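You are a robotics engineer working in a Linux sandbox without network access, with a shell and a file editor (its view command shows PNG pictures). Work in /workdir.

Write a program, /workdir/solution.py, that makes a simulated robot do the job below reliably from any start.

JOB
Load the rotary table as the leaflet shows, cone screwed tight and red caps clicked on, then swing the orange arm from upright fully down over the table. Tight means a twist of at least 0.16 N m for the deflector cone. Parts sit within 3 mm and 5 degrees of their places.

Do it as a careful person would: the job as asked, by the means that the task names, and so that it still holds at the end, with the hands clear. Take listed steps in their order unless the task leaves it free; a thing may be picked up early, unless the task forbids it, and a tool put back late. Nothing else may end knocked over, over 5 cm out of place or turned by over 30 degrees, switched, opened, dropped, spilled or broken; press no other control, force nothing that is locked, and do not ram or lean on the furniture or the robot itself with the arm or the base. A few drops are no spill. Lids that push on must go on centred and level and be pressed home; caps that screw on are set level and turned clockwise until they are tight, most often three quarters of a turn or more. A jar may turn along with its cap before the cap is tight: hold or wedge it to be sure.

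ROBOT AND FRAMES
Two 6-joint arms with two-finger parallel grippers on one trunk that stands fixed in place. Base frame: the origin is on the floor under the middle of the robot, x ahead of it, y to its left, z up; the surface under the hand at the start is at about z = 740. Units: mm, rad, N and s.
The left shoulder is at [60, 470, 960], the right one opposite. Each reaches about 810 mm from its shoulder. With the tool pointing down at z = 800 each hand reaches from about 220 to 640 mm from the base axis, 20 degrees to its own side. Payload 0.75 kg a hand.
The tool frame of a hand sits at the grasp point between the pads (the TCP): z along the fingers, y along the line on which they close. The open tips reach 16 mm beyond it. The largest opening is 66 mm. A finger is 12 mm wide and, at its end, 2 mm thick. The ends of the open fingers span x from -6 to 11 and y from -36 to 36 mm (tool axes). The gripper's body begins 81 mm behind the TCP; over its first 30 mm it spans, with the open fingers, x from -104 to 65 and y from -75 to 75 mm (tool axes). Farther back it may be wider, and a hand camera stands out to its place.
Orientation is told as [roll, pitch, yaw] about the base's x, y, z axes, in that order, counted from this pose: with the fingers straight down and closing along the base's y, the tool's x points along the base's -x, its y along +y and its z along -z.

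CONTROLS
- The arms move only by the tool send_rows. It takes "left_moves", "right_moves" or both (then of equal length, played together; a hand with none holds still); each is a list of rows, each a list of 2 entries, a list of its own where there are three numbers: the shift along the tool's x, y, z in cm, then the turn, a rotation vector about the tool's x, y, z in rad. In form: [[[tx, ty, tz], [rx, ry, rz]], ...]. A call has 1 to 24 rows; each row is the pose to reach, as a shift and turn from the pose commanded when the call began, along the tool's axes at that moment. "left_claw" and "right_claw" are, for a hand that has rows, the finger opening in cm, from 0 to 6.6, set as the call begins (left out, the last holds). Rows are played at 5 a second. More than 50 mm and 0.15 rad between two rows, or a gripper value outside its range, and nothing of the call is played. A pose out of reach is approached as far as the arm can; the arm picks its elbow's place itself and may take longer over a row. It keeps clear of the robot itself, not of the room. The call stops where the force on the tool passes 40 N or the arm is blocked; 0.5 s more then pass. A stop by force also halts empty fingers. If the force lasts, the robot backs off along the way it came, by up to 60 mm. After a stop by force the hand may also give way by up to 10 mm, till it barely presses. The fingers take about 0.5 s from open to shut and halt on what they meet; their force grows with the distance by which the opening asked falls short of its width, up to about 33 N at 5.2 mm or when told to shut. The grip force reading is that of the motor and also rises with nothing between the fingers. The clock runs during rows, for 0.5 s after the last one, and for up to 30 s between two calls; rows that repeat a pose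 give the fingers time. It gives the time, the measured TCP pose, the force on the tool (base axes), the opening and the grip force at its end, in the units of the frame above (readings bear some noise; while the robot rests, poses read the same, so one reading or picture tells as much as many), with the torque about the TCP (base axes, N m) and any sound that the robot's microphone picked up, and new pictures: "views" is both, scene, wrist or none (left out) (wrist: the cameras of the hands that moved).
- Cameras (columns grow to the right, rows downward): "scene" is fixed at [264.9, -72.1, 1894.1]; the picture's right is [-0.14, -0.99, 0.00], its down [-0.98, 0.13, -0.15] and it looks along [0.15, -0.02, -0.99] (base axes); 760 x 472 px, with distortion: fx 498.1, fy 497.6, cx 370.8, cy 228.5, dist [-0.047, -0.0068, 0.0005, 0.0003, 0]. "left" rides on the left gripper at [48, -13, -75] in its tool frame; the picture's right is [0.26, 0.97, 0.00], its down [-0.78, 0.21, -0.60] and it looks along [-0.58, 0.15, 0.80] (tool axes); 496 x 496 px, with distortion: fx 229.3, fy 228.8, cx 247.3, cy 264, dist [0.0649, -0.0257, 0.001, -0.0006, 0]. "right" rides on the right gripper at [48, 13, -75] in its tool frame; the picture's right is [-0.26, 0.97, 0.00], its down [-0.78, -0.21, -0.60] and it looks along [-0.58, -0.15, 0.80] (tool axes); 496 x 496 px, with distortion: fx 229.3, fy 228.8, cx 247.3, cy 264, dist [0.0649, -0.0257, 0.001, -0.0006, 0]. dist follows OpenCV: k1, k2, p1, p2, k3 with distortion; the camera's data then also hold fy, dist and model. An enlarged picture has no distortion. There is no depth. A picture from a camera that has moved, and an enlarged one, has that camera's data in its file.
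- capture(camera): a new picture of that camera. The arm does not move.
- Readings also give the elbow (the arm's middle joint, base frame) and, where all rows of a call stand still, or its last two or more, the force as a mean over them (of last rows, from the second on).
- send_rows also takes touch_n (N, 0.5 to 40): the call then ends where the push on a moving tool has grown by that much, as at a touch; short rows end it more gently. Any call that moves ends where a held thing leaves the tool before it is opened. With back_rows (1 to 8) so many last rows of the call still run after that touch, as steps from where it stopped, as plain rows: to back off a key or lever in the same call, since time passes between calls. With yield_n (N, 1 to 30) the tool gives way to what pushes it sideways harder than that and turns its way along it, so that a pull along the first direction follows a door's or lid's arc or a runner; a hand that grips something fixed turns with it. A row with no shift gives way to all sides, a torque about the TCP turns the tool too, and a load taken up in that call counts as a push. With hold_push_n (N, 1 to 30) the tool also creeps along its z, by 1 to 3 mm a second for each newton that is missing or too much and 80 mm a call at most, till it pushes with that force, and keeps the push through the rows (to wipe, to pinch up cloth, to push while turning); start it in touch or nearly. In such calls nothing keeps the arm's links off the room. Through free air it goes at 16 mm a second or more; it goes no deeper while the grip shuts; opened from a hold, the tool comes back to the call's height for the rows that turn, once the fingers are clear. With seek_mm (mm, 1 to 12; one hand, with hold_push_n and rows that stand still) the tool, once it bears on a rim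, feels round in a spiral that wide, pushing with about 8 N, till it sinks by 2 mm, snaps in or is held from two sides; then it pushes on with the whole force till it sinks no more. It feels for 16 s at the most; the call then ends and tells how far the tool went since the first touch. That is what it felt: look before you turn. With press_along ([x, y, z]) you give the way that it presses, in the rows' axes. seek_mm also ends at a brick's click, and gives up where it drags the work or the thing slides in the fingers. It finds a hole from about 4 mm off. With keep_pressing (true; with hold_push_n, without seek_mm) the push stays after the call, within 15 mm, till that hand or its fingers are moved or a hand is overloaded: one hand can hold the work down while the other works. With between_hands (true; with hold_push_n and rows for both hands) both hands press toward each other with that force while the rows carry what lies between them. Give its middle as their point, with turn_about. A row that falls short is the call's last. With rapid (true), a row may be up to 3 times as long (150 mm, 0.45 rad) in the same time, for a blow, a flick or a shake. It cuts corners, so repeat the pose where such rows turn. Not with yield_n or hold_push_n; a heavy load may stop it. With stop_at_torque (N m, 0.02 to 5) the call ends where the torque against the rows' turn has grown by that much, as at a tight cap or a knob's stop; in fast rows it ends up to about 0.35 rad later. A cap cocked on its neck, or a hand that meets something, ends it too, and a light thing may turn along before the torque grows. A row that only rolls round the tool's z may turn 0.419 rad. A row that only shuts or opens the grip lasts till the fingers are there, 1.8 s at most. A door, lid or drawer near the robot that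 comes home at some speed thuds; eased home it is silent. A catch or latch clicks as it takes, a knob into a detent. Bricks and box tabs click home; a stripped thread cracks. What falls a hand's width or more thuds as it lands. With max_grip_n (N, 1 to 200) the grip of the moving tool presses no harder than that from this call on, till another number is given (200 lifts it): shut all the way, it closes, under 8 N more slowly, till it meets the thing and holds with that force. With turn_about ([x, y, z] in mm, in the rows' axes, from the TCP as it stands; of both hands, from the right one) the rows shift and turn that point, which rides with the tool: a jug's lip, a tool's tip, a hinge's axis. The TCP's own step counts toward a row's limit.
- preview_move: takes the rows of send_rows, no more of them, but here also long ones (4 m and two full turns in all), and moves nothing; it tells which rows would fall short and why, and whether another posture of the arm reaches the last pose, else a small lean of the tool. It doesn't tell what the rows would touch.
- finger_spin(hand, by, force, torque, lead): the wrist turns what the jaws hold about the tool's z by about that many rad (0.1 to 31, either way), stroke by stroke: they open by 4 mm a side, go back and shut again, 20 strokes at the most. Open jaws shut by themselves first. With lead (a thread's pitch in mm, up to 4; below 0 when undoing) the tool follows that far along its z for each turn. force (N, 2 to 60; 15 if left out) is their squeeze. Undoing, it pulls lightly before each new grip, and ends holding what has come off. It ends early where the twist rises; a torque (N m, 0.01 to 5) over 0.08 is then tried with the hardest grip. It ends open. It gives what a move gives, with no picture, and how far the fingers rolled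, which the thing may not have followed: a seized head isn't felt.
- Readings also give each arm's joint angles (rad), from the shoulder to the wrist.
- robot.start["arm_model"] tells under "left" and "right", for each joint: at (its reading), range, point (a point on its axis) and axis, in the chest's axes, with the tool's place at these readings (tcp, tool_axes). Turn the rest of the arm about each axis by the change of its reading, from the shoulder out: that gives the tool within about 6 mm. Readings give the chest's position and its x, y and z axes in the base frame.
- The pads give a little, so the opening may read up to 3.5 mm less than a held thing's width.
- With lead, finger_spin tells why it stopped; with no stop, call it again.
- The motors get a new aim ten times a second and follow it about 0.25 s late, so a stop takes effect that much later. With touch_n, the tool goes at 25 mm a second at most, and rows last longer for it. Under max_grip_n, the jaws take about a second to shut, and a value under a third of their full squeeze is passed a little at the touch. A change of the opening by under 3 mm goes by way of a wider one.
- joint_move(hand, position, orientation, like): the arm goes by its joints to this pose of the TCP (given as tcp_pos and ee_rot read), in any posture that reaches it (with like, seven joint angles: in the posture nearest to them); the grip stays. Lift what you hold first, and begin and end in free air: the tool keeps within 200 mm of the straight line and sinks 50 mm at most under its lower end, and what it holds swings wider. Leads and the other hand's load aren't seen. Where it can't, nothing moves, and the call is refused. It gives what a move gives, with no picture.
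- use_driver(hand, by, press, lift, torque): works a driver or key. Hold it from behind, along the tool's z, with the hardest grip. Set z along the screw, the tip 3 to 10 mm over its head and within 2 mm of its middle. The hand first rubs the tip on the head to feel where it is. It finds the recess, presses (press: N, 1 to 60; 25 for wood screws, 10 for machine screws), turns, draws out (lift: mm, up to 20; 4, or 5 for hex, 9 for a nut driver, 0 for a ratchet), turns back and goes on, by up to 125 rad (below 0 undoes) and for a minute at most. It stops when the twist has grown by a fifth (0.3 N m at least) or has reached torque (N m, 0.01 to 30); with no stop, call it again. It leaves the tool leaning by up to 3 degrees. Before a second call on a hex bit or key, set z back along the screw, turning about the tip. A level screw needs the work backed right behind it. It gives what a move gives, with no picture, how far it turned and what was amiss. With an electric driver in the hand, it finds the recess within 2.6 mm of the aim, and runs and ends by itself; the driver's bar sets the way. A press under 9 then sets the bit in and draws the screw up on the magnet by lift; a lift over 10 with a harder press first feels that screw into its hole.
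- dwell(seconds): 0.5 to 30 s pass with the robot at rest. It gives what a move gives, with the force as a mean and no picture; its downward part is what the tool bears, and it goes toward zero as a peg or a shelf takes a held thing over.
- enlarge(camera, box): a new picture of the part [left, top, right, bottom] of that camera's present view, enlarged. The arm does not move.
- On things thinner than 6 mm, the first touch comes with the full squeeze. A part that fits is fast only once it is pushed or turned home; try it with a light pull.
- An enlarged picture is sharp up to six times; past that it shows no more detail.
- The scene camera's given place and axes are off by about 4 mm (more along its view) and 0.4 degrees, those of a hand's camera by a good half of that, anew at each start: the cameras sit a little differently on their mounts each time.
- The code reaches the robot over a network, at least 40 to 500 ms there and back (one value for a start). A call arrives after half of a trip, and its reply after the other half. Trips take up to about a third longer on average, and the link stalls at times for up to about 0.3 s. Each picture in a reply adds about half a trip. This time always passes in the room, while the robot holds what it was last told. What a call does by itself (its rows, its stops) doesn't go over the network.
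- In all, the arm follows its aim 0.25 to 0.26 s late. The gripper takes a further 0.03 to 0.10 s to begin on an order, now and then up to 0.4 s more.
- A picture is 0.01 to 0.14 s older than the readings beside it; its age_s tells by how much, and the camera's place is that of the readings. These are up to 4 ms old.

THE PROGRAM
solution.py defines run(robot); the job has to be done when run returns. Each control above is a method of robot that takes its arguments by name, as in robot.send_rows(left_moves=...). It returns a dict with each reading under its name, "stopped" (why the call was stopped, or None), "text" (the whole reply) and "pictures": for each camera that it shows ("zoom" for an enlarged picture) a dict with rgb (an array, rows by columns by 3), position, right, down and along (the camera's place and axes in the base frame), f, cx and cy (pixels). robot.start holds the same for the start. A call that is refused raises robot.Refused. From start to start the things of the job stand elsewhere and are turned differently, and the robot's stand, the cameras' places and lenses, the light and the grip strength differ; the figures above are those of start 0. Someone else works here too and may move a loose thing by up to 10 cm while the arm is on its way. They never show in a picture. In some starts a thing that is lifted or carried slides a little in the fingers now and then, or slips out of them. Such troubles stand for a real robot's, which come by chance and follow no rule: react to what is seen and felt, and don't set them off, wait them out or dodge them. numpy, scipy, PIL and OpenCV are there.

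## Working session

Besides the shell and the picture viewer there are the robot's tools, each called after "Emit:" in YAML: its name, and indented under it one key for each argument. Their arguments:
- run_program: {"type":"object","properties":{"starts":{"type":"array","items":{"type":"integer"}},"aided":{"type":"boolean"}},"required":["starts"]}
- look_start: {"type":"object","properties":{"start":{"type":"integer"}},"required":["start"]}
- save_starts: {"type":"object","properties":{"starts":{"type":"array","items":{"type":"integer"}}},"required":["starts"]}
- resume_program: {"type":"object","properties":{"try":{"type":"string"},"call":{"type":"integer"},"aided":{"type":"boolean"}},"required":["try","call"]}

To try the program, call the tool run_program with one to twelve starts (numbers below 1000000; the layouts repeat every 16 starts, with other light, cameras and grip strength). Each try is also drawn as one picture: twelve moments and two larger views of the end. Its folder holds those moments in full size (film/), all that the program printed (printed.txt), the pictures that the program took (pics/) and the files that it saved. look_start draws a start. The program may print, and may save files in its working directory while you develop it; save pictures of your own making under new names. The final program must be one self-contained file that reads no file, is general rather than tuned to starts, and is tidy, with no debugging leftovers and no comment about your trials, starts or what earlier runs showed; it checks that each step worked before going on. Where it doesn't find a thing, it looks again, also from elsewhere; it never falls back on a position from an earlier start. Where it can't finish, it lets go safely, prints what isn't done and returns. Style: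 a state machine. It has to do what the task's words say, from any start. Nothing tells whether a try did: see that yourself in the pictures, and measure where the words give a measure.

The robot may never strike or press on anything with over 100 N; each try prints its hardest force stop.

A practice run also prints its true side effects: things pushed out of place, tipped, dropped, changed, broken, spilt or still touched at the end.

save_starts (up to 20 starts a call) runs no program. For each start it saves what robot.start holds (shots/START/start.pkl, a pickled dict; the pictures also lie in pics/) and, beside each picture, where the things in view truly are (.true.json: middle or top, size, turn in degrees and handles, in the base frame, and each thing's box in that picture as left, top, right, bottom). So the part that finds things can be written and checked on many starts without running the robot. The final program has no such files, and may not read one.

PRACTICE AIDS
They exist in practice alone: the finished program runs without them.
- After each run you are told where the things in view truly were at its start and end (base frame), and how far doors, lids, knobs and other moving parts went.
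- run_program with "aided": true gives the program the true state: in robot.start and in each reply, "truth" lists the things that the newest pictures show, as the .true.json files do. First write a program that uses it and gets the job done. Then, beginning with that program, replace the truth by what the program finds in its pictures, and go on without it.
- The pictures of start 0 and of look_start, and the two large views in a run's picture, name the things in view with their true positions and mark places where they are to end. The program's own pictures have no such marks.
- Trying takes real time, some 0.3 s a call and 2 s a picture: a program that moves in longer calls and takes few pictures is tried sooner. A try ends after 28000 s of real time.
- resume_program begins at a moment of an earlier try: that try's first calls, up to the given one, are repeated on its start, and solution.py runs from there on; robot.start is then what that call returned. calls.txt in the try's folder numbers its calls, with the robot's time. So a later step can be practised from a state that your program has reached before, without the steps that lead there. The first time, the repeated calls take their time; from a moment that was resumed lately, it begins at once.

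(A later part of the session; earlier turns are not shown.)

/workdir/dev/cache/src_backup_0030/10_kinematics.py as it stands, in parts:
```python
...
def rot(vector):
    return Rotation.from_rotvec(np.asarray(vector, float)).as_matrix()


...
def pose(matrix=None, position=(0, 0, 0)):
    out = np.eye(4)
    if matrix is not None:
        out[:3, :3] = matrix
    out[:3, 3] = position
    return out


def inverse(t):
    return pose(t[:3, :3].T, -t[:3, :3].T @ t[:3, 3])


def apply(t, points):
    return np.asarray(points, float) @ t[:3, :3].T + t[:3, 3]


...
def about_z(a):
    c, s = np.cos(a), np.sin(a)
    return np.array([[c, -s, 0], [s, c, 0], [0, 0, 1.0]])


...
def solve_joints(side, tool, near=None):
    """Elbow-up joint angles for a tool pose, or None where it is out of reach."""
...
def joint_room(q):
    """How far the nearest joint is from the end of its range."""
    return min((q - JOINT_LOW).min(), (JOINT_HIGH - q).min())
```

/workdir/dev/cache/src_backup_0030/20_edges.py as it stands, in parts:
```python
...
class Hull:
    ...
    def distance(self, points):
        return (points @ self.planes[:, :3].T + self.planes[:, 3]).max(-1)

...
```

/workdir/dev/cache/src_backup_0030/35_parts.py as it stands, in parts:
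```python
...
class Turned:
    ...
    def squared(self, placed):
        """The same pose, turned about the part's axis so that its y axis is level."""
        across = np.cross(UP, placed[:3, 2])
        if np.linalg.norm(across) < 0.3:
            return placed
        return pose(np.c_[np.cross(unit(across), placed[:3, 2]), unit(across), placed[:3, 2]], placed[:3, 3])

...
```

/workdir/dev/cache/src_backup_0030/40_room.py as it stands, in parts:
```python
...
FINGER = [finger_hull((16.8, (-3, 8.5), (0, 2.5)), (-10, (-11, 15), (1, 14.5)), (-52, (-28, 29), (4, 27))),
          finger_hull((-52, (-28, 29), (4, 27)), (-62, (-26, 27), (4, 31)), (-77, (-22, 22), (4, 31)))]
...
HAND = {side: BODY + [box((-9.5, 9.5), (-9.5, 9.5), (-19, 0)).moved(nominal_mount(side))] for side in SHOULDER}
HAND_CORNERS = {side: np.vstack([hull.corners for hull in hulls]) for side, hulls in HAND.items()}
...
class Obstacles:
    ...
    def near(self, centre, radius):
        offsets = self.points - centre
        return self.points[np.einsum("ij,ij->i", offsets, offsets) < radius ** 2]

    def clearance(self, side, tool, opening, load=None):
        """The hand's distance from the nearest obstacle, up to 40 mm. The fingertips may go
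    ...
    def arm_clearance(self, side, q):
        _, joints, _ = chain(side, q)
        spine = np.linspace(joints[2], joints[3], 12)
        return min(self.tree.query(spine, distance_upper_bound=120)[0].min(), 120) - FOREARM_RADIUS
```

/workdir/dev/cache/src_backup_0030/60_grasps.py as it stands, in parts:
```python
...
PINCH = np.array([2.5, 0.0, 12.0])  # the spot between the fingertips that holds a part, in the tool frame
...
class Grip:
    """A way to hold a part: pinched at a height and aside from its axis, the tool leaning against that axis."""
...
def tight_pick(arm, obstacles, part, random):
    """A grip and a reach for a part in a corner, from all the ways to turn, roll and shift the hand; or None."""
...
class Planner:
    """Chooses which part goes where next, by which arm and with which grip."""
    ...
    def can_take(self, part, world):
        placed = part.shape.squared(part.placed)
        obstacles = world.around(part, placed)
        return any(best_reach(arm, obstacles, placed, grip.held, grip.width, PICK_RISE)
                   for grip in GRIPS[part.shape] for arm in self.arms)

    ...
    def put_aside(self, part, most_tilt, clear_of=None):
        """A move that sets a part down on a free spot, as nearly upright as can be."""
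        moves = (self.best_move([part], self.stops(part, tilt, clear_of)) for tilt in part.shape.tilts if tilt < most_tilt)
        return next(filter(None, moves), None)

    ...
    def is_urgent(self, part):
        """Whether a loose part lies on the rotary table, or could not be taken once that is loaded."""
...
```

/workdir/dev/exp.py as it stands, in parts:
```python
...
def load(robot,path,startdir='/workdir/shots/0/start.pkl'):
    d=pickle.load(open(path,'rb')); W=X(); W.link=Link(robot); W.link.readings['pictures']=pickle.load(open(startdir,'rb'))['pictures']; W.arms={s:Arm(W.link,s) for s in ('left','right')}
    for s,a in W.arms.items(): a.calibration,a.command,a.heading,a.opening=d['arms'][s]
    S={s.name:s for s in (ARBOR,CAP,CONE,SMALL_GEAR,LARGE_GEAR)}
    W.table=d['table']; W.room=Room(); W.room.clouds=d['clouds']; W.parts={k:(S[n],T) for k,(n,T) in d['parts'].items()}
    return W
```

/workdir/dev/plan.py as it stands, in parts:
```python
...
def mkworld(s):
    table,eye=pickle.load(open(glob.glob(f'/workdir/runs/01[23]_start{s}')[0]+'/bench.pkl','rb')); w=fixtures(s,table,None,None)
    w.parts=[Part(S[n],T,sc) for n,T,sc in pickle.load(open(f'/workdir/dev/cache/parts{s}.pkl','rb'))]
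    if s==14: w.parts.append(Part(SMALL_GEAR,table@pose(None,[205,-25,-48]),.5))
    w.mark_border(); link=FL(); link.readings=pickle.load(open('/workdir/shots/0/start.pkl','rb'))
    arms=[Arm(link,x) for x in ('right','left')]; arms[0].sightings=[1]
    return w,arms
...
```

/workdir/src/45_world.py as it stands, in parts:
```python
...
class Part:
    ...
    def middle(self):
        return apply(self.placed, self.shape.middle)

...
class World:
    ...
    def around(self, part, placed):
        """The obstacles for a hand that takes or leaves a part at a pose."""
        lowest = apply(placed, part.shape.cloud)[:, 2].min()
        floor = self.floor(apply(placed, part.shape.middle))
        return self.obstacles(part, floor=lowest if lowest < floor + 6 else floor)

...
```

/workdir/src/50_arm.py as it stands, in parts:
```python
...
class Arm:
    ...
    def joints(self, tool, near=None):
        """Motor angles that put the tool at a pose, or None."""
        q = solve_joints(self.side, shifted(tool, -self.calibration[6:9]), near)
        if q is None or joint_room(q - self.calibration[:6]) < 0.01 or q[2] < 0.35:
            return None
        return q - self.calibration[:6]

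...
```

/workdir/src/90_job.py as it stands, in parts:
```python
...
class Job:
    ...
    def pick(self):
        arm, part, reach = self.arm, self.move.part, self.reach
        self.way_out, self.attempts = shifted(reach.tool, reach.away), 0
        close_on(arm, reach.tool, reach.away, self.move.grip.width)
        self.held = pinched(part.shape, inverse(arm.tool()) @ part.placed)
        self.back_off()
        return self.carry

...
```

```bash
cd /workdir; cat src/50_arm.py src/55_route.py
```

```text
# ---------------------------------------------------------------- the arms

JOINT_STIFFNESS = np.array([43.0, 265.0, 227.0, 10.0, 37.0, 10.4])  # N m per rad
SAG_PER_TORQUE = np.array([0.0, 2.45, 1.9, 10.0, 3.0, 0.0]) * 1e-3
DEAD_BAND = np.array([3.2, 4.0, 7.0, 3.0, 4.0, 4.3]) * 1e-3
DEAD_BAND_PER_TORQUE = np.array([0.0, 1.25, 0.0, 0.0, 0.0, 0.0]) * 1e-3
FULL_OPENING = 66.0

# Calibration: joint offsets, shift of the shoulder, shift and turn of the camera on its mount.
CALIBRATION_SIGMA = np.r_[[0.02] * 3, [0.06] * 3, 10.0, 10.0, 2.0, [2.0] * 3, [0.004] * 3]


class Trouble(Exception):
    """A step did not go as it should."""


class Link:
    """The robot, with its newest readings and the sounds so far kept."""

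    def __init__(self, robot):
        self.robot = robot
        self.readings = dict(robot.start)
        self.heard = ""

    def call(self, control, **arguments):
        try:
            reply = getattr(self.robot, control)(**arguments)
        except self.robot.Refused as refusal:
            raise Trouble(f"{control} was refused: {refusal}") from None
        if "time" in reply:
            self.readings = reply
            self.heard += str(reply.get("heard") or "")
        return reply

    def picture(self, camera, window=None):
        if window is None:
            return View(self.call("capture", camera=camera)["pictures"][camera])
        return View(self.call("enlarge", camera=camera, box=[int(v) for v in window])["pictures"]["zoom"])


def gravity_torque(side, q):
    tool, points, axes = chain(side, q)
    bodies = [(1, 0.8, points[1] + 0.68 * (points[2] - points[1])),
              (2, 0.75, points[2] + 0.52 * (points[3] - points[2])),
              (4, 0.1, points[4] + 45 * tool[:3, 2]), (5, 0.85, apply(tool, [-12, 0, -95]))]
    torque = np.zeros(6)
    for last, mass, centre in bodies:
        arm = centre - points
        torque += 9.81e-3 * mass * (arm[:, 0] * axes[:, 1] - arm[:, 1] * axes[:, 0]) * (np.arange(6) <= last)
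    return torque


class Arm:
    """One arm. Poses are true poses in the world; q are motor angles."""

    def __init__(self, link, side):
        self.link, self.side = link, side
        self.lens = View(link.readings["pictures"][side])
        self.calibration = np.zeros(15)
        self.sightings = []
        self.command = None
        self.adrift = True  # whether the command is only roughly known, as after a stop
        self.heading = np.zeros(6)  # the side of its dead band that each joint last moved to
        self.opening = FULL_OPENING

    # What is read

    def read(self, name):
        return self.link.readings[f"{self.side}_{name}"]

    def read_pose(self):
        return pose(Rotation.from_euler("xyz", self.read("ee_rot")).as_matrix() @ DOWN, self.read("tcp_pos"))

    @property
    def q(self):
        coarse = np.delete(self.read("joint angles"), 2) * JOINT_SIGN[self.side]
        fine = solve_joints(self.side, self.read_pose(), coarse)
        return fine if fine is not None and np.abs(fine - coarse).max() < 0.02 else coarse

    @property
    def width(self):
        return self.read("gripper_width")

    # Calibration

    def tool(self, q=None, calibration=None):
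        c = self.calibration if calibration is None else calibration
        return shifted(forward(self.side, (self.q if q is None else q) + c[:6]), c[6:9])

    def mount(self, calibration=None):
        c = self.calibration if calibration is None else calibration
        return pose(rot(c[12:]), c[9:12]) @ nominal_mount(self.side)

    def joints(self, tool, near=None):
        """Motor angles that put the tool at a pose, or None."""
        q = solve_joints(self.side, shifted(tool, -self.calibration[6:9]), near)
        if q is None or joint_room(q - self.calibration[:6]) < 0.01 or q[2] < 0.35:
            return None
        return q - self.calibration[:6]

    def learn(self, q, table, fit):
        """Takes in one sighting of the rotary table and fits the calibration anew."""
        noise = fit.spread + np.diag([0.3, 0.3, 0.3, 0.0012, 0.0012, 0.001]) ** 2
        self.sightings.append((q, inverse(table), fit.placed, np.linalg.cholesky(np.linalg.inv(noise)).T))
        self.sightings = self.sightings[:8] + self.sightings[8:][-8:]

        def misfit(x):
            c = x * CALIBRATION_SIGMA
            mount, errors = self.mount(c), [x]
            for angles, to_table, placed, weight in self.sightings:
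                error = to_table @ self.tool(angles, c) @ mount @ placed
                errors.append(weight @ np.r_[error[:3, 3], rotvec(error[:3, :3])])
            return np.concatenate(errors)

        x = least_squares(misfit, self.calibration / CALIBRATION_SIGMA, loss="soft_l1", f_scale=2.5,
                          max_nfev=12, xtol=1e-3).x
        self.calibration = x * CALIBRATION_SIGMA

    # Looking

    def look(self, points=None, zoom=4.0):
        """A picture from the hand, enlarged round the given world points; its eye is the true one."""
        window = None
        eye = self.tool() @ self.mount()
        if points is not None:
            pixels = np.clip(self.lens.pixels(apply(inverse(eye), points)), 0, self.lens.size)
            low, high = pixels.min(0), pixels.max(0)
            half = max((high - low).max(), self.lens.size[0] / zoom) / 2
            if half < 0.4 * self.lens.size[0]:
                middle = np.clip((low + high) / 2, half, self.lens.size - half)
                window = np.r_[middle - half, middle + half]
        view = self.link.picture(self.side, window)
        read = solve_joints(self.side, view.eye @ inverse(nominal_mount(self.side)), self.q)
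        view.q = self.q if read is None or np.abs(read - self.q).max() > 0.03 else (read + self.q) / 2
        view.tool = self.tool(view.q)
        view.eye = view.tool @ self.mount()
        view.fingers = [hull.moved(inverse(self.mount())) for hull in finger_hulls(self.width)]
        return view

    # Moving

    def jump(self, q):
        """Goes to a posture by the robot's own joint move, which also sets the command anew."""
        target = forward(self.side, q)
        reply = self.link.call("joint_move", hand=self.side, position=target[:3, 3].tolist(),
                               orientation=Rotation.from_matrix(target[:3, :3] @ DOWN).as_euler("xyz").tolist(),
                               like=np.insert(q * JOINT_SIGN[self.side], 2, 0.0).tolist())
        self.command, self.heading, self.adrift = target, np.zeros(6), False
        if reply["stopped"]:
            self.halted()
            raise Trouble(reply["stopped"])

    def halted(self):
        self.command, self.heading, self.adrift = self.read_pose(), np.zeros(6), True

    def anchor(self):
        """Makes the command known again after a stop. The hand must be in free air."""
        if self.adrift:
            q = self.q
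            try:
                self.jump(q + self.lead(q, np.zeros(6)))
            except Trouble:
                self.command = forward(self.side, self.q + self.lead(self.q, self.heading))

    def send(self, commands, opening=None, turn=0.145, **options):
        """Plays commanded poses as rows that turn by no more than told. Returns why it was stopped, or None."""
        rows = []
        for target in commands:
            last = rows[-1] if rows else self.command
            distance, angle = gap(last, target)
            parts = int(max(distance / 48, angle / turn)) + 1
            rows += [blend(last, target, (k + 1) / parts) for k in range(parts)]
        if opening is not None:
            self.opening = float(np.clip(opening, 0, FULL_OPENING))
            options[f"{self.side}_claw"] = self.opening / 10
        for first in range(0, len(rows), 24):
            chunk = rows[first:first + 24]
            steps = [inverse(self.command) @ target for target in chunk]
            options[f"{self.side}_moves"] = [[(s[:3, 3] / 10).tolist(), rotvec(s[:3, :3]).tolist()] for s in steps]
            reply = self.link.call("send_rows", **options)
            if reply["stopped"]:
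                self.halted()
                return reply["stopped"]
            self.command = pose(rot(rotvec(chunk[-1][:3, :3])), chunk[-1][:3, 3])
        return None

    def lead(self, q, heading):
        """How far the command must lie from q for the joints to come to rest there."""
        torque = gravity_torque(self.side, q)
        return heading * (DEAD_BAND + DEAD_BAND_PER_TORQUE * np.abs(torque)) - SAG_PER_TORQUE * torque

    def follow(self, path, speed=200.0, opening=None, push=None, rest=0, **options):
        """Goes through motor postures, making up for sag and friction.

        push is a force in N and the world point where it acts; it is built up at the last posture.
        """
        start = self.q
        nodes = np.array([start] + list(path))
        tools = [forward(self.side, q) for q in nodes]
        lengths = [max(d, 330 * a, 150 * np.abs(dq).max(), 1e-3)
                   for (d, a), dq in zip(map(gap, tools, tools[1:]), np.diff(nodes, axis=0))]
        marks = np.r_[0, np.cumsum(np.divide(lengths, speed))]
        count = int(np.ceil(marks[-1] / 0.2))
        shares = np.r_[0.4, [1.0] * (count - 1), 0.5, 0.2] if count > 2 else np.ones(count)
        spots = np.cumsum(shares) / shares.sum() * marks[-1]
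        postures = np.stack([np.interp(spots, marks, nodes[:, j]) for j in range(6)], 1)
        commands, before = [], start
        for q in postures:
            self.heading, before = np.clip(self.heading + (q - before) / 0.0008, -1, 1), q
            commands.append(q + self.lead(q, self.heading))
        if push is not None:
            force, point = push
            local = apply(tools[-1] @ inverse(self.tool(before)), point)
            bend = jacobian(self.side, before, local)[:3].T @ force / 1000 / JOINT_STIFFNESS
            count = int(np.ceil(np.linalg.norm(force) / 5))
            self.heading = np.clip(self.heading + bend / 0.0008, -1, 1)
            commands += [before + self.lead(before, self.heading) + bend * (k + 1) / count for k in range(count)]
        commands += commands[-1:] * rest
        return self.send([forward(self.side, q) for q in commands], opening, **options)

    def line_through(self, targets):
        """Motor postures along straight lines through poses."""
        path, start = [self.q], self.tool()
        for target in targets:
            distance, angle = gap(start, target)
            for share in np.linspace(0, 1, int(max(distance / 12, angle / 0.1)) + 2)[1:]:
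                q = self.joints(blend(start, target, share), path[-1])
                if q is None or np.abs(q - path[-1]).max() > 0.9:
                    raise Trouble("a pose is out of reach")
                path.append(q)
            start = target
        return path[1:]

    def move(self, *targets, speed=80.0, **options):
        stopped = self.follow(self.line_through(targets), speed, **options)
        if stopped:
            raise Trouble(stopped)

    def come_to(self, *targets, point, slack, speed=60.0):
        """Moves, and then mends the last pose while a point of the tool is off by more than slack along x, y and z."""
        self.move(*targets, speed=speed, rest=1)
        for _ in range(2):
            error = apply(self.tool(), point) - apply(targets[-1], point)
            if np.linalg.norm(error / slack) > 1:
                self.move(shifted(targets[-1], -0.4 * np.clip(error, -3, 3)), speed=speed, rest=1)

    def press(self, force, point):
        """Presses down at a world point, from where the tool is."""
        stopped = self.follow([self.q], 30.0, push=(-force * UP, point), rest=1)
        if stopped:
            raise Trouble(stopped)

    def roll(self, angle, step, **options):
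        """Turns the hand about its own axis, by step a row. Returns why it was stopped, or None."""
        turns = np.linspace(0, angle, int(abs(angle) / step) + 2)[1:]
        return self.send([self.command @ pose(about_z(turn)) for turn in turns], turn=0.41, **options)

    def grip(self, force=200.0):
        self.send([self.command] * (3 if force > 33 else 5), 0.0, max_grip_n=force)

    def let_go(self, opening):
        """Takes the strain off what is held and opens the fingers."""
        self.follow([self.q], 30.0)
        self.send([self.command] * 3, opening)
# ---------------------------------------------------------------- routes through free air

PARK = {side: solve_joints(side, pose(hand_axes(-1.5 * s), [30, 230 * s, 1100])) for side, s in (("left", 1), ("right", -1))}
DRAWN_IN = np.array([0.0, 0.25, 1.5, 0.0, 1.3, 0.0])  # a posture in which the arm can swing past everything
LEVERAGE = np.array([650.0, 650.0, 450.0, 200.0, 250.0, 110.0])  # how far a joint moves the hand, in mm per rad


class Air:
    """The free space for an arm on its way between two postures; near them it may be as tight as they are."""

    def __init__(self, arm, obstacles, opening, load, ends, margin):
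        self.arm, self.obstacles, self.opening, self.load, self.margin = arm, obstacles, opening, load, margin
        self.ends = [(arm.tool(q), self.room(q)) for q in ends]

    def room(self, q):
        return min(self.obstacles.clearance(self.arm.side, self.arm.tool(q), self.opening, self.load),
                   self.obstacles.arm_clearance(self.arm.side, q + self.arm.calibration[:6]))

    def spare(self, q):
        tool = self.arm.tool(q)
        return self.room(q) - min([self.margin] + [tight - 1.5 + self.margin / 120 * gap(tool, end)[0] for end, tight in self.ends])

    def reach(self, a, b):
        """The share of the straight way between two postures that is free."""
        length, free, share = np.abs(b - a) @ LEVERAGE + 1e-6, 0.0, 0.0
        while free < 1 and (spare := self.spare(a + share * (b - a))) >= 0:
            free, share = share, min(share + max(2 * spare, 10.0) / length, 1.0)
        return free

    def is_free(self, nodes):
        return all(q is not None for q in nodes) and all(self.reach(a, b) == 1 for a, b in zip(nodes, nodes[1:]))


def raised(arm, q, level, pull):
    """The posture with the hand at least at that level and nearer to the shoulder by at least pull."""
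    tool = arm.tool(q)
    inward = unit((SHOULDER[arm.side] - tool[:3, 3]) * [1, 1, 0])
    postures = (arm.joints(shifted(tool, max(level - tool[2, 3], 0) * UP + (pull + more) * inward), q) for more in (0, 15, 40, 80))
    return next((found for found in postures if found is not None), None)


def plain_route(air, start, goal):
    """Up, in, across, out and down, as low and short as is free."""
    near = gap(air.arm.tool(start), air.arm.tool(goal))[0] < 60
    for level, pull in ((0 if near else 860, 0), (890, 0), (900, 80), (950, 0), (950, 170), (1040, 220)):
        nodes = [start] + [raised(air.arm, q, level, p) for q, p in ((start, 0), (start, pull), (goal, pull), (goal, 0))] + [goal]
        if air.is_free(nodes):
            return nodes
    return None


def winding_route(air, start, goal):
    """Grows branching ways from both ends, towards the drawn-in posture, until they meet; then cuts corners."""
    random = np.random.default_rng(0)
    trees = [[[start]], [[goal]]]

    def grow(tree, target):
        way = min(tree, key=lambda way: np.abs(way[-1] - target) @ LEVERAGE)
        share = air.reach(way[-1], target)
        if share > 0:
            tree.append(way + [way[-1] + (1 if share == 1 else 0.7 * share) * (target - way[-1])])
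        return share

    for turn in range(600):
        own, other = trees[turn % 2], trees[1 - turn % 2]
        end = own[random.integers(len(own))][-1]
        hub = DRAWN_IN + end * [1, 0, 0, 0, 0, 1] + random.normal(0, 0.3, 6)
        target = end + random.uniform() ** 2 * (hub - end) + random.normal(0, 1, 6) * random.choice([8, 25, 60]) / LEVERAGE
        if grow(own, np.clip(target, JOINT_LOW + 0.03, JOINT_HIGH - 0.03)) > 0 and grow(other, own[-1][-1]) == 1:
            nodes = trees[0][-1] + trees[1][-1][-2::-1]
            short = [0]
            while short[-1] < len(nodes) - 1:
                here = short[-1]
                short.append(next(k for k in range(len(nodes) - 1, here, -1) if k == here + 1 or air.is_free([nodes[here], nodes[k]])))
            return [nodes[k] for k in short]
    return None


def plan_route(arm, obstacles, goal, opening, load=None, start=None, margin=16.0):
    """Postures that lead to the goal, and the speed that the room allows at each; or None."""
    start = arm.q if start is None else start
    for planner, share in ((plain_route, 1.0), (winding_route, 1.0), (winding_route, 0.5)):
        air = Air(arm, obstacles, opening, load, (start, goal), margin * share)
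        nodes = planner(air, start, goal)
        if nodes:
            path = [q for a, b in zip(nodes, nodes[1:]) for q in np.linspace(a, b, int(np.abs(b - a) @ LEVERAGE / 60) + 2)[1:]]
            return path, np.clip([9 * air.room(q) for q in path], 60, 240)
    return None


def travel(arm, obstacles, goal, opening, load=None, margin=16.0):
    """Takes an arm to a posture through free air. An empty hand opens as told on the way."""
    arm.anchor()
    route = plan_route(arm, obstacles, goal, opening if load else max(opening, arm.width), load, margin=margin)
    if route is None:
        raise Trouble(f"the {arm.side} arm finds no free way")
    stopped = arm.follow(*route, None if load else opening, rest=1)
    if stopped:
        raise Trouble(stopped)
```

```bash
cd /workdir; python3 -c "
import cv2,numpy as np
ims=[cv2.resize(cv2.imread(f'shots/{s}/pics/000_scene.png'),None,fx=1.5,fy=1.5,interpolation=cv2.INTER_CUBIC) for s in (0,9)]
cv2.imwrite('/tmp/a.png',np.vstack(ims))"; python3 - <<'E'
import json
for s in (0,9):
    t=json.load(open(f'/workdir/shots/{s}/pics/000_scene.true.json'))
    t=t if isinstance(t,list) else t.get('things',t)
    for x in t: print(s,x)
E
```

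```text
0 {'name': 'arbor', 'centre': [354.0, 44.0, 768.0], 'size': [22.0, 22.0, 57.0], 'yaw': -14.0, 'tilt': 0, 'foot_top_z': [740.0, 797.0], 'box': [310, 267, 319, 277]}
0 {'name': 'large gear', 'centre': [695.0, -500.0, 748.0], 'size': [52.0, 52.0, 16.0], 'yaw': -118.0, 'tilt': 0, 'foot_top_z': [740.0, 756.0], 'box': [507, 92, 531, 115]}
0 {'name': 'arbor', 'centre': [328.0, -18.0, 768.0], 'size': [22.0, 22.0, 57.0], 'yaw': 71.0, 'tilt': 0, 'foot_top_z': [740.0, 797.0], 'box': [338, 275, 348, 284]}
0 {'name': 'small gear', 'centre': [385.0, -637.0, 748.0], 'size': [32.0, 32.0, 16.0], 'yaw': -23.0, 'tilt': 0, 'foot_top_z': [740.0, 756.0], 'box': [592, 212, 608, 226]}
0 {'name': 'arbor', 'centre': [339.0, -181.0, 768.0], 'size': [22.0, 22.0, 57.0], 'yaw': 46.0, 'tilt': 0, 'foot_top_z': [740.0, 797.0]}
0 {'name': 'large gear', 'centre': [722.0, -254.0, 748.0], 'size': [52.0, 52.0, 16.0], 'yaw': -57.0, 'tilt': 0, 'foot_top_z': [740.0, 756.0], 'box': [407, 95, 429, 117]}
0 {'name': 'arbor', 'centre': [576.0, 112.0, 772.0], 'size': [22.0, 22.0, 57.0], 'yaw': 161.0, 'tilt': 0, 'foot_top_z': [744.0, 801.0], 'box': [269, 175, 279, 187]}
0 {'name': 'small gear', 'centre': [346.0, -510.0, 748.0], 'size': [32.0, 32.0, 16.0], 'yaw': -12.0, 'tilt': 0, 'foot_top_z': [740.0, 756.0], 'box': [543, 235, 559, 250]}
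0 {'name': 'arbor', 'centre': [466.0, -32.0, 768.0], 'size': [22.0, 22.0, 57.0], 'yaw': -35.0, 'tilt': 0, 'foot_top_z': [740.0, 797.0], 'box': [336, 215, 345, 224]}
0 {'name': 'large gear', 'centre': [342.0, -357.0, 748.0], 'size': [52.0, 52.0, 16.0], 'yaw': -127.0, 'tilt': 0, 'foot_top_z': [740.0, 756.0], 'box': [476, 242, 499, 265]}
0 {'name': 'arbor', 'centre': [361.0, 147.0, 750.0], 'size': [22.0, 22.0, 57.0], 'yaw': 39.0, 'tilt': 100, 'foot_top_z': [732.0, 768.0], 'box': [266, 263, 276, 288]}
0 {'name': 'small gear', 'centre': [363.0, -235.0, 748.0], 'size': [32.0, 32.0, 16.0], 'yaw': -128.0, 'tilt': 0, 'foot_top_z': [740.0, 756.0]}
0 {'name': 'mask cap', 'centre': [434.0, 243.0, 750.0], 'size': [21.0, 21.0, 21.0], 'yaw': 149.0, 'tilt': 0, 'foot_top_z': [740.0, 761.0], 'box': [220, 245, 231, 255]}
0 {'name': 'mask cap', 'centre': [519.0, 161.0, 750.0], 'size': [21.0, 21.0, 21.0], 'yaw': 11.0, 'tilt': 0, 'foot_top_z': [740.0, 761.0], 'box': [252, 204, 263, 215]}
0 {'name': 'mask cap', 'centre': [532.0, -19.0, 750.0], 'size': [21.0, 21.0, 21.0], 'yaw': -173.0, 'tilt': 0, 'foot_top_z': [740.0, 761.0], 'box': [328, 188, 337, 199]}
0 {'name': 'mask cap', 'centre': [658.0, -97.0, 750.0], 'size': [21.0, 21.0, 21.0], 'yaw': 24.0, 'tilt': 0, 'foot_top_z': [740.0, 761.0], 'box': [353, 133, 362, 144]}
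9 {'name': 'arbor', 'centre': [446.0, 174.0, 768.0], 'size': [22.0, 22.0, 57.0], 'yaw': 111.0, 'tilt': 0, 'foot_top_z': [740.0, 797.0], 'box': [265, 215, 276, 226]}
9 {'name': 'large gear', 'centre': [313.0, -161.0, 748.0], 'size': [52.0, 52.0, 16.0], 'yaw': 28.0, 'tilt': 0, 'foot_top_z': [740.0, 756.0], 'box': [375, 323, 400, 347]}
9 {'name': 'arbor', 'centre': [291.0, 43.0, 768.0], 'size': [22.0, 22.0, 57.0], 'yaw': 106.0, 'tilt': 0, 'foot_top_z': [740.0, 797.0], 'box': [290, 303, 301, 313]}
9 {'name': 'small gear', 'centre': [385.0, -486.0, 752.0], 'size': [32.0, 32.0, 16.0], 'yaw': -102.0, 'tilt': 0, 'foot_top_z': [744.0, 760.0], 'box': [532, 353, 550, 369]}
9 {'name': 'arbor', 'centre': [381.0, 286.0, 768.0], 'size': [22.0, 22.0, 57.0], 'yaw': -106.0, 'tilt': 0, 'foot_top_z': [740.0, 797.0], 'box': [205, 222, 218, 235]}
9 {'name': 'large gear', 'centre': [612.0, -271.0, 748.0], 'size': [52.0, 52.0, 16.0], 'yaw': 144.0, 'tilt': 0, 'foot_top_z': [740.0, 756.0], 'box': [470, 216, 494, 241]}
9 {'name': 'arbor', 'centre': [309.0, 243.0, 768.0], 'size': [22.0, 22.0, 57.0], 'yaw': 164.0, 'tilt': 0, 'foot_top_z': [740.0, 797.0], 'box': [209, 260, 222, 271]}
9 {'name': 'small gear', 'centre': [563.0, -512.0, 748.0], 'size': [32.0, 32.0, 16.0], 'yaw': 0.0, 'tilt': 0, 'foot_top_z': [740.0, 756.0], 'box': [569, 281, 586, 296]}
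9 {'name': 'arbor', 'centre': [486.0, 20.0, 768.0], 'size': [22.0, 22.0, 57.0], 'yaw': 32.0, 'tilt': 0, 'foot_top_z': [740.0, 797.0], 'box': [336, 224, 347, 235]}
9 {'name': 'large gear', 'centre': [365.0, -317.0, 752.0], 'size': [52.0, 52.0, 16.0], 'yaw': -27.0, 'tilt': 0, 'foot_top_z': [744.0, 760.0], 'box': [452, 328, 477, 352]}
9 {'name': 'arbor', 'centre': [308.0, 132.0, 768.0], 'size': [22.0, 22.0, 57.0], 'yaw': -41.0, 'tilt': 0, 'foot_top_z': [740.0, 797.0], 'box': [256, 279, 267, 290]}
9 {'name': 'small gear', 'centre': [504.0, -603.0, 748.0], 'size': [32.0, 32.0, 16.0], 'yaw': 40.0, 'tilt': 0, 'foot_top_z': [740.0, 756.0], 'box': [600, 322, 617, 337]}
9 {'name': 'mask cap', 'centre': [489.0, 199.0, 754.0], 'size': [21.0, 21.0, 21.0], 'yaw': 20.0, 'tilt': 0, 'foot_top_z': [744.0, 765.0], 'box': [264, 195, 274, 206]}
9 {'name': 'mask cap', 'centre': [296.0, -1.0, 750.0], 'size': [21.0, 21.0, 21.0], 'yaw': -87.0, 'tilt': 0, 'foot_top_z': [740.0, 761.0], 'box': [311, 309, 322, 319]}
9 {'name': 'mask cap', 'centre': [605.0, -57.0, 750.0], 'size': [21.0, 21.0, 21.0], 'yaw': -159.0, 'tilt': 0, 'foot_top_z': [740.0, 761.0], 'box': [388, 190, 398, 202]}
9 {'name': 'mask cap', 'centre': [655.0, -51.0, 750.0], 'size': [21.0, 21.0, 21.0], 'yaw': 115.0, 'tilt': 0, 'foot_top_z': [740.0, 761.0], 'box': [393, 171, 403, 182]}
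```

View /tmp/a.png

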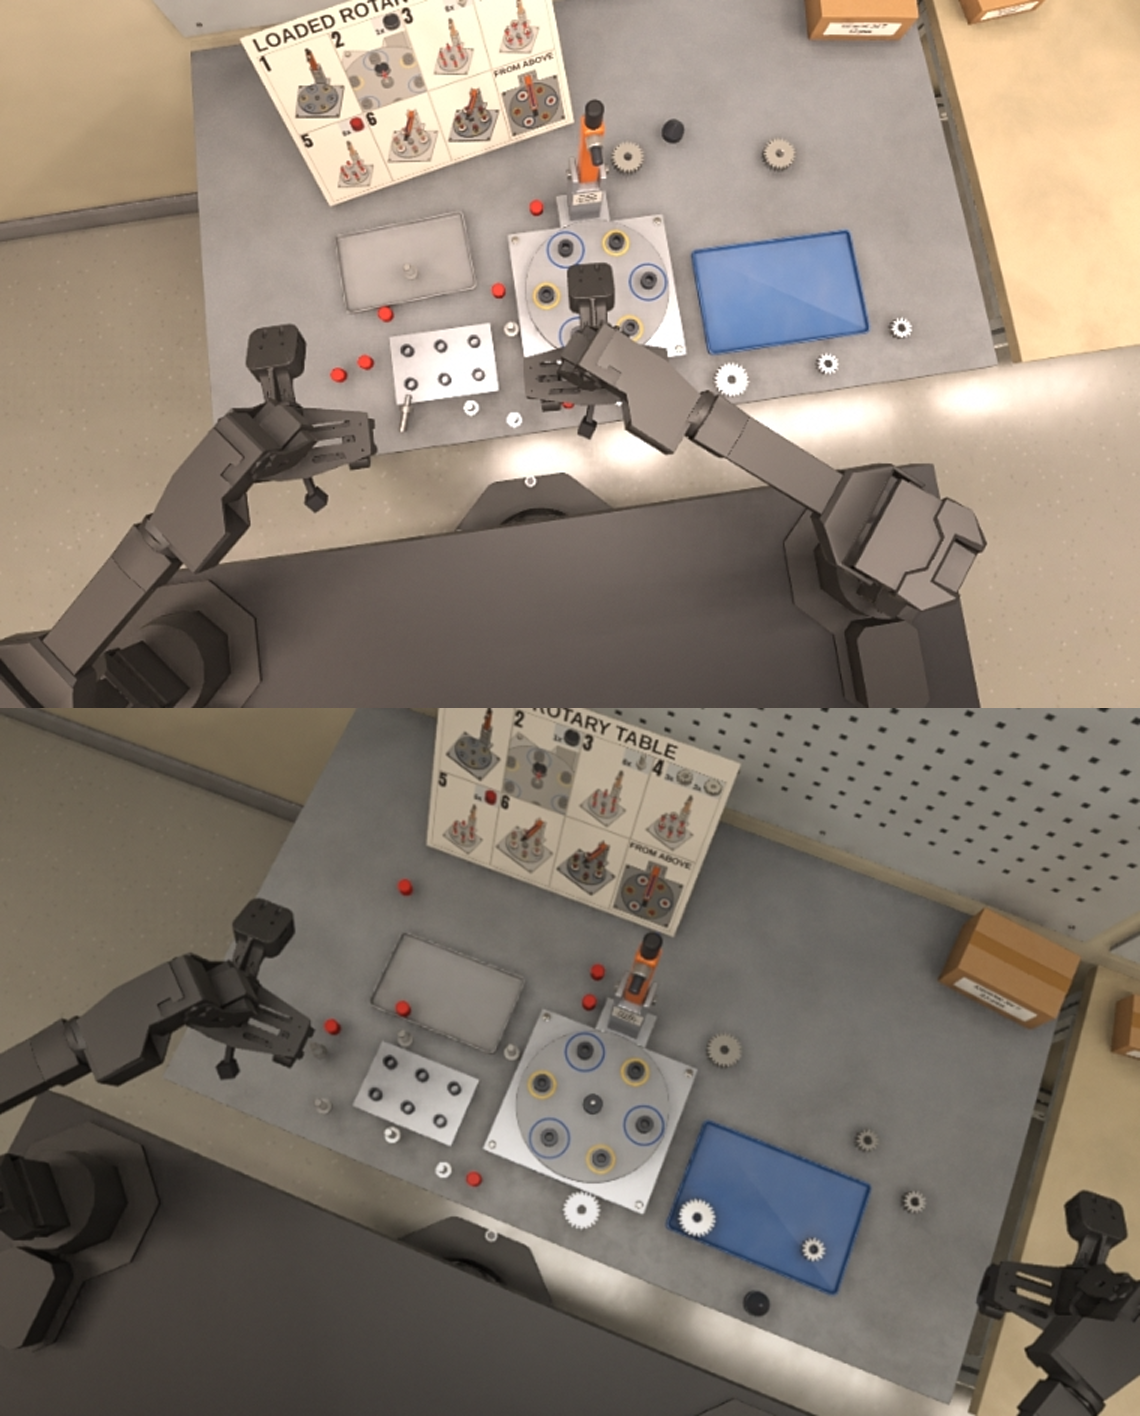

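```bash
cd /workdir/dev; export OMP_NUM_THREADS=1 OPENBLAS_NUM_THREADS=1; cat ../src/10_kinematics.py | sed -n 60,140p; cat > t24.py <<'E'
from plan import *
for s,L in {0:[(153,74)],9:[(150,64),(200,70)]}.items():
    w,arms=mkworld(s); P=Planner(w,arms)
    for xy in L:
        p=min(w.parts,key=lambda p:np.linalg.norm(p.middle[:2]-w.table[:2,3]-xy))
        print(s,p.shape.name,p.middle,'urgent',P.is_urgent(p),'can take now',P.can_take(p,w))
        t=time.time(); m=P.put_aside(p,.5); print('  aside',m and (m.arm.side,m.cost,m.pick.room),time.time()-t)
        ob=w.around(p,p.placed)
        for a in arms:
            t=time.time(); r=tight_pick(a,ob,p,np.random.default_rng(0)); print('  tight',a.side,r and (r[1].room,r[1].cost,a.joints(r[1].tool)),time.time()-t)
E
python3 t24.py
```

```text
def wrap(angle):
    return (angle + np.pi) % (2 * np.pi) - np.pi


def about_z(a):
    c, s = np.cos(a), np.sin(a)
    return np.array([[c, -s, 0], [s, c, 0], [0, 0, 1.0]])


def about_y(a):
    c, s = np.cos(a), np.sin(a)
    return np.array([[c, 0, s], [0, 1.0, 0], [-s, 0, c]])


def hand_axes(yaw, lean=0.0):
    """Tool axes for a heading; with lean > 0 the fingers point forward along it."""
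    return about_z(yaw) @ about_y(-lean) @ DOWN


# ---------------------------------------------------------------- kinematics

UPPER_ARM = np.array([59.55, 0.0, 300.0])
FOREARM = 300.0
WRIST_TO_TCP = 199.7
JOINT_LOW = np.array([-3.054, -1.815, 0.035, -3.054, -1.833, -3.054])
JOINT_HIGH = np.array([3.054, 1.222, 3.107, 3.054, 2.199, 3.054])
SHOULDER = {"left": np.array([60.0, 470.0, 960.0]), "right": np.array([60.0, -470.0, 960.0])}
JOINT_SIGN = {"left": np.array([-1, 1, 1, -1, 1, -1.0]), "right": np.ones(6)}


def chain(side, q):
    """Tool pose, and a point on and the direction of each joint's axis."""
    r1 = about_z(q[0])
    r2 = r1 @ about_y(q[1])
    r3 = r2 @ about_y(q[2])
    r4 = r3 @ about_z(q[3])
    r5 = r4 @ about_y(q[4])
    shoulder = SHOULDER[side]
    elbow = shoulder + r2 @ UPPER_ARM
    wrist = elbow + r3[:, 2] * FOREARM
    tool = pose(r5 @ about_z(q[5]), wrist + r5[:, 2] * WRIST_TO_TCP)
    points = np.array([shoulder, shoulder, elbow, wrist, wrist, wrist])
    axes = np.array([UP, r1[:, 1], r1[:, 1], r3[:, 2], r4[:, 1], r5[:, 2]])
    return tool, points, axes


def forward(side, q):
    return chain(side, q)[0]


def jacobian(side, q, point=None):
    tool, points, axes = chain(side, q)
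    point = tool[:3, 3] if point is None else point
    return np.vstack([np.cross(axes, point - points).T, axes.T])


def solve_joints(side, tool, near=None):
    """Elbow-up joint angles for a tool pose, or None where it is out of reach."""
    wrist = tool[:3, 3] - tool[:3, 2] * WRIST_TO_TCP - SHOULDER[side]
    upper, span = np.linalg.norm(UPPER_ARM), np.linalg.norm(wrist)
    cosine = (span ** 2 - upper ** 2 - FOREARM ** 2) / (2 * upper * FOREARM)
    if abs(cosine) >= 1:
        return None
    bend, crank = np.arccos(cosine), np.arctan2(UPPER_ARM[0], UPPER_ARM[2])
    q1 = np.arctan2(wrist[1], wrist[0])
    q2 = (np.arctan2(np.hypot(wrist[0], wrist[1]), wrist[2]) - crank
          - np.arctan2(FOREARM * np.sin(bend), upper + FOREARM * np.cos(bend)))
    q3 = bend + crank
    m = (about_z(q1) @ about_y(q2 + q3)).T @ tool[:3, :3]
    q = np.array([q1, q2, q3, np.arctan2(m[1, 2], m[0, 2]), np.arccos(np.clip(m[2, 2], -1, 1)),
                  np.arctan2(m[2, 1], -m[2, 0])])
    if abs(q[3] - (0.0 if near is None else near[3])) > np.pi / 2:
        q[3:] = wrap(q[3] + np.pi), -q[4], wrap(q[5] + np.pi)
    return q


def joint_room(q):
    """How far the nearest joint is from the end of its range."""
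    return min((q - JOINT_LOW).min(), (JOINT_HIGH - q).min())
0 cap [659.09 -93.93 749.81] urgent True can take now False
  aside None 0.23169279098510742
  tight right None 8.669538974761963
  tight left None 0.6569445133209229
9 cap [600.96 -56.57 749.87] urgent True can take now False
  aside None 0.383730411529541
  tight right None 9.863316297531128
  tight left None 0.6450858116149902
9 cap [650.71 -50.63 749.89] urgent True can take now False
  aside None 0.1641542911529541
  tight right None 2.9597928524017334
  tight left None 0.7008554935455322
```

```bash
cd /workdir/dev; export OMP_NUM_THREADS=1 OPENBLAS_NUM_THREADS=1; cat > t25.py <<'E'
from plan import *
np.set_printoptions(precision=2,suppress=True,linewidth=200)
def comp(ob,side,tool,opening):
    corners=apply(tool,HAND_CORNERS[side]); P=apply(inverse(tool),ob.near(apply(tool,[0,0,-90]),220))
    folded=np.c_[P[:,0],np.abs(P[:,1])-opening/2,P[:,2]]
    return np.array([corners[:,2].min()-ob.floor]+[h.distance(folded).min() for h in FINGER]+[h.distance(P).min() for h in HAND[side]])
rng=np.random.default_rng(0)
cases={0:[(153,74)],9:[(150,64),(200,70)]}
s=int(sys.argv[1])
w,arms=mkworld(s)
for xy in cases[s]:
    p=min(w.parts,key=lambda p:np.linalg.norm(p.middle[:2]-w.table[:2,3]-xy)); w2=copy(w); w2.parts=[p]; ob=w2.around(p,p.placed)
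    print(s,p.shape.name,p.middle)
    for a in arms:
        for rmax in (0.0,.45,.9):
            def ev(x):
                sp,lean,roll,h=x; g=Grip(p.shape,h,lean); tool=p.shape.squared(p.placed)@pose(about_z(sp))@inverse(g.held)@pose(None,PINCH)@pose(rot([roll,0,0]))@pose(None,-PINCH)
                q=solve_joints(a.side,tool)
                if q is None or joint_room(q)<0: return -99,x,None,None,None
                op=min(g.width+7,66); return min(ob.clearance(a.side,tool,op),ob.arm_clearance(a.side,q)),x,q,tool,op
            lo=np.array([-4,-1.5,-rmax,10]); hi=np.array([4,1.5,rmax,18])
            R=sorted([ev(x) for x in rng.uniform(lo,hi,(4000,4))],key=lambda r:-r[0])[:6]
            if R[0][2] is None: continue
            for sc in (.1,.05,.03,.01):
                R=[max([r]+[ev(np.clip(r[1]+rng.normal(0,sc,4)*[1,1,1,15],lo,hi)) for _ in range(50)],key=lambda r:r[0]) for r in R]
            for r in sorted(R,key=lambda r:-r[0])[:2]:
              if r[2] is not None: print('   ',a.side,'room %.1f'%r[0],r[1],'q',r[2],'arm %.0f'%ob.arm_clearance(a.side,r[2]),comp(ob,a.side,r[3],r[4]).round(),'z',r[3][:3,2])
E
(python3 t25.py 0 > /tmp/o0 &  python3 t25.py 9 > /tmp/o9; wait); cat /tmp/o0 /tmp/o9
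```

```text
0 cap [659.09 -93.93 749.81]
    right room -3.9 [ 0.15  0.73  0.   12.43] q [ 0.66  1.19  0.72 -0.57  0.64  0.87] arm 66 [36. -3.  0. -1. 14. 35. 16. -2.] z [ 0.66  0.1  -0.75]
    right room -5.0 [ 0.11  1.12  0.   13.73] q [ 0.71  1.17  1.02  1.44 -0.54 -1.12] arm 8 [ -3.  -9. -12. -11.  -1.  -9.  21.  10.] z [ 0.89  0.1  -0.44]
    right room -3.3 [ 0.01  0.69 -0.11 14.46] q [ 0.65  1.2   0.7  -0.49  0.67  0.89] arm 62 [42. -3. -2. -1. 14. 30.  4. -1.] z [ 0.63  0.11 -0.77]
    right room -3.3 [-0.    0.69 -0.12 15.18] q [ 0.64  1.19  0.71 -0.49  0.65  0.9 ] arm 62 [43. -3. -3. -1. 13. 30.  3. -1.] z [ 0.63  0.12 -0.77]
    right room -5.0 [-1.36 -0.05 -0.78 12.69] q [ 0.63  1.13  0.9  -0.61  0.45  2.47] arm 57 [ 21.  -8. -10. -11.   6.  32.   4.  26.] z [ 0.68  0.18 -0.71]
    right room -5.0 [-1.28 -0.06 -0.72 12.27] q [ 0.61  1.13  0.87 -0.37  0.47  2.18] arm 57 [ 27.  -9. -12. -11.   5.  25.   2.  29.] z [ 0.62  0.23 -0.75]
9 cap [600.96 -56.57 749.87]
    right room -5.0 [ 0.05  1.11  0.   13.83] q [ 0.85  1.14  1.08  1.53 -0.71 -1.09] arm 6 [ -3. -10.  -9. -11.  -1.  -9.  16.  12.] z [ 0.9   0.04 -0.44]
    right room -5.0 [ 0.49  1.13  0.   16.31] q [ 0.71  1.02  1.36  0.52 -0.42 -0.38] arm 5 [ -3. -10. -10. -11.   2. -13.   4.  21.] z [ 0.8   0.43 -0.42]
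    right room -5.0 [-3.02 -0.91 -0.11 17.16] q [ 0.84  1.14  0.95 -1.15  0.72 -1.58] arm 36 [ -3.  -8.  -8. -11.  -0.  10. -10.  17.] z [ 0.79 -0.02 -0.61]
    right room -5.0 [ 0.96  1.09 -0.21 10.66] q [ 0.47  1.12  1.14 -1.45 -0.63  1.15] arm 24 [ -3. -10. -11. -11.  -8.   4. -16.   3.] z [ 0.33  0.82 -0.46]
    right room -5.0 [-0.87  0.04 -0.67 11.73] q [ 0.65  1.03  1.05 -0.01  0.39  1.52] arm 33 [ 33.  -9.  -8. -11.  -8.  11.  -7.  17.] z [ 0.5   0.37 -0.78]
    right room -5.0 [-0.96  0.08 -0.69 12.15] q [ 0.68  1.02  1.07 -0.3   0.37  1.85] arm 46 [ 30. -10.  -9. -10.  -2.  19.  -7.  16.] z [ 0.56  0.32 -0.77]
9 cap [650.71 -50.63 749.89]
    right room -5.0 [ 3.52 -0.92  0.   17.03] q [ 0.69  1.15  0.93 -1.01  0.29 -1.97] arm 38 [ -3.  -9. -11. -11.  -8.  10. -11.   4.] z [ 0.74  0.3  -0.6 ]
    right room -5.0 [ 3.54 -0.93  0.   17.74] q [ 0.68  1.14  0.95 -1.02  0.26 -1.97] arm 37 [ -3.  -8. -11. -11.  -9.   8. -11.   4.] z [ 0.74  0.31 -0.6 ]
    right room -5.0 [ 0.59  1.1  -0.09 12.09] q [ 0.59  1.14  1.07 -0.49 -0.2   0.48] arm 2 [ -3.  -1. -10. -11. -20. -11. -15.  -8.] z [ 0.69  0.57 -0.45]
    right room -5.0 [-2.32 -0.92  0.05 17.65] q [0.54 1.15 0.92 1.03 0.32 1.96] arm 8 [ -3.   4.  -4. -11. -21. -11. -15.   6.] z [ 0.51  0.62 -0.6 ]
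    right room -5.0 [ 1.22  0.61  0.48 10.64] q [ 0.65  1.2   0.73 -0.26  0.47 -0.23] arm 8 [ 31.   5.  -4. -11. -14. -10.   8.  -7.] z [ 0.61  0.32 -0.72]
    right room -5.0 [-3.58 -0.47  0.86 13.92] q [0.58 1.14 0.98 1.07 0.17 2.96] arm 13 [  3.  -9. -11. -11. -18.  -9. -15.  12.] z [ 0.59  0.56 -0.58]
```

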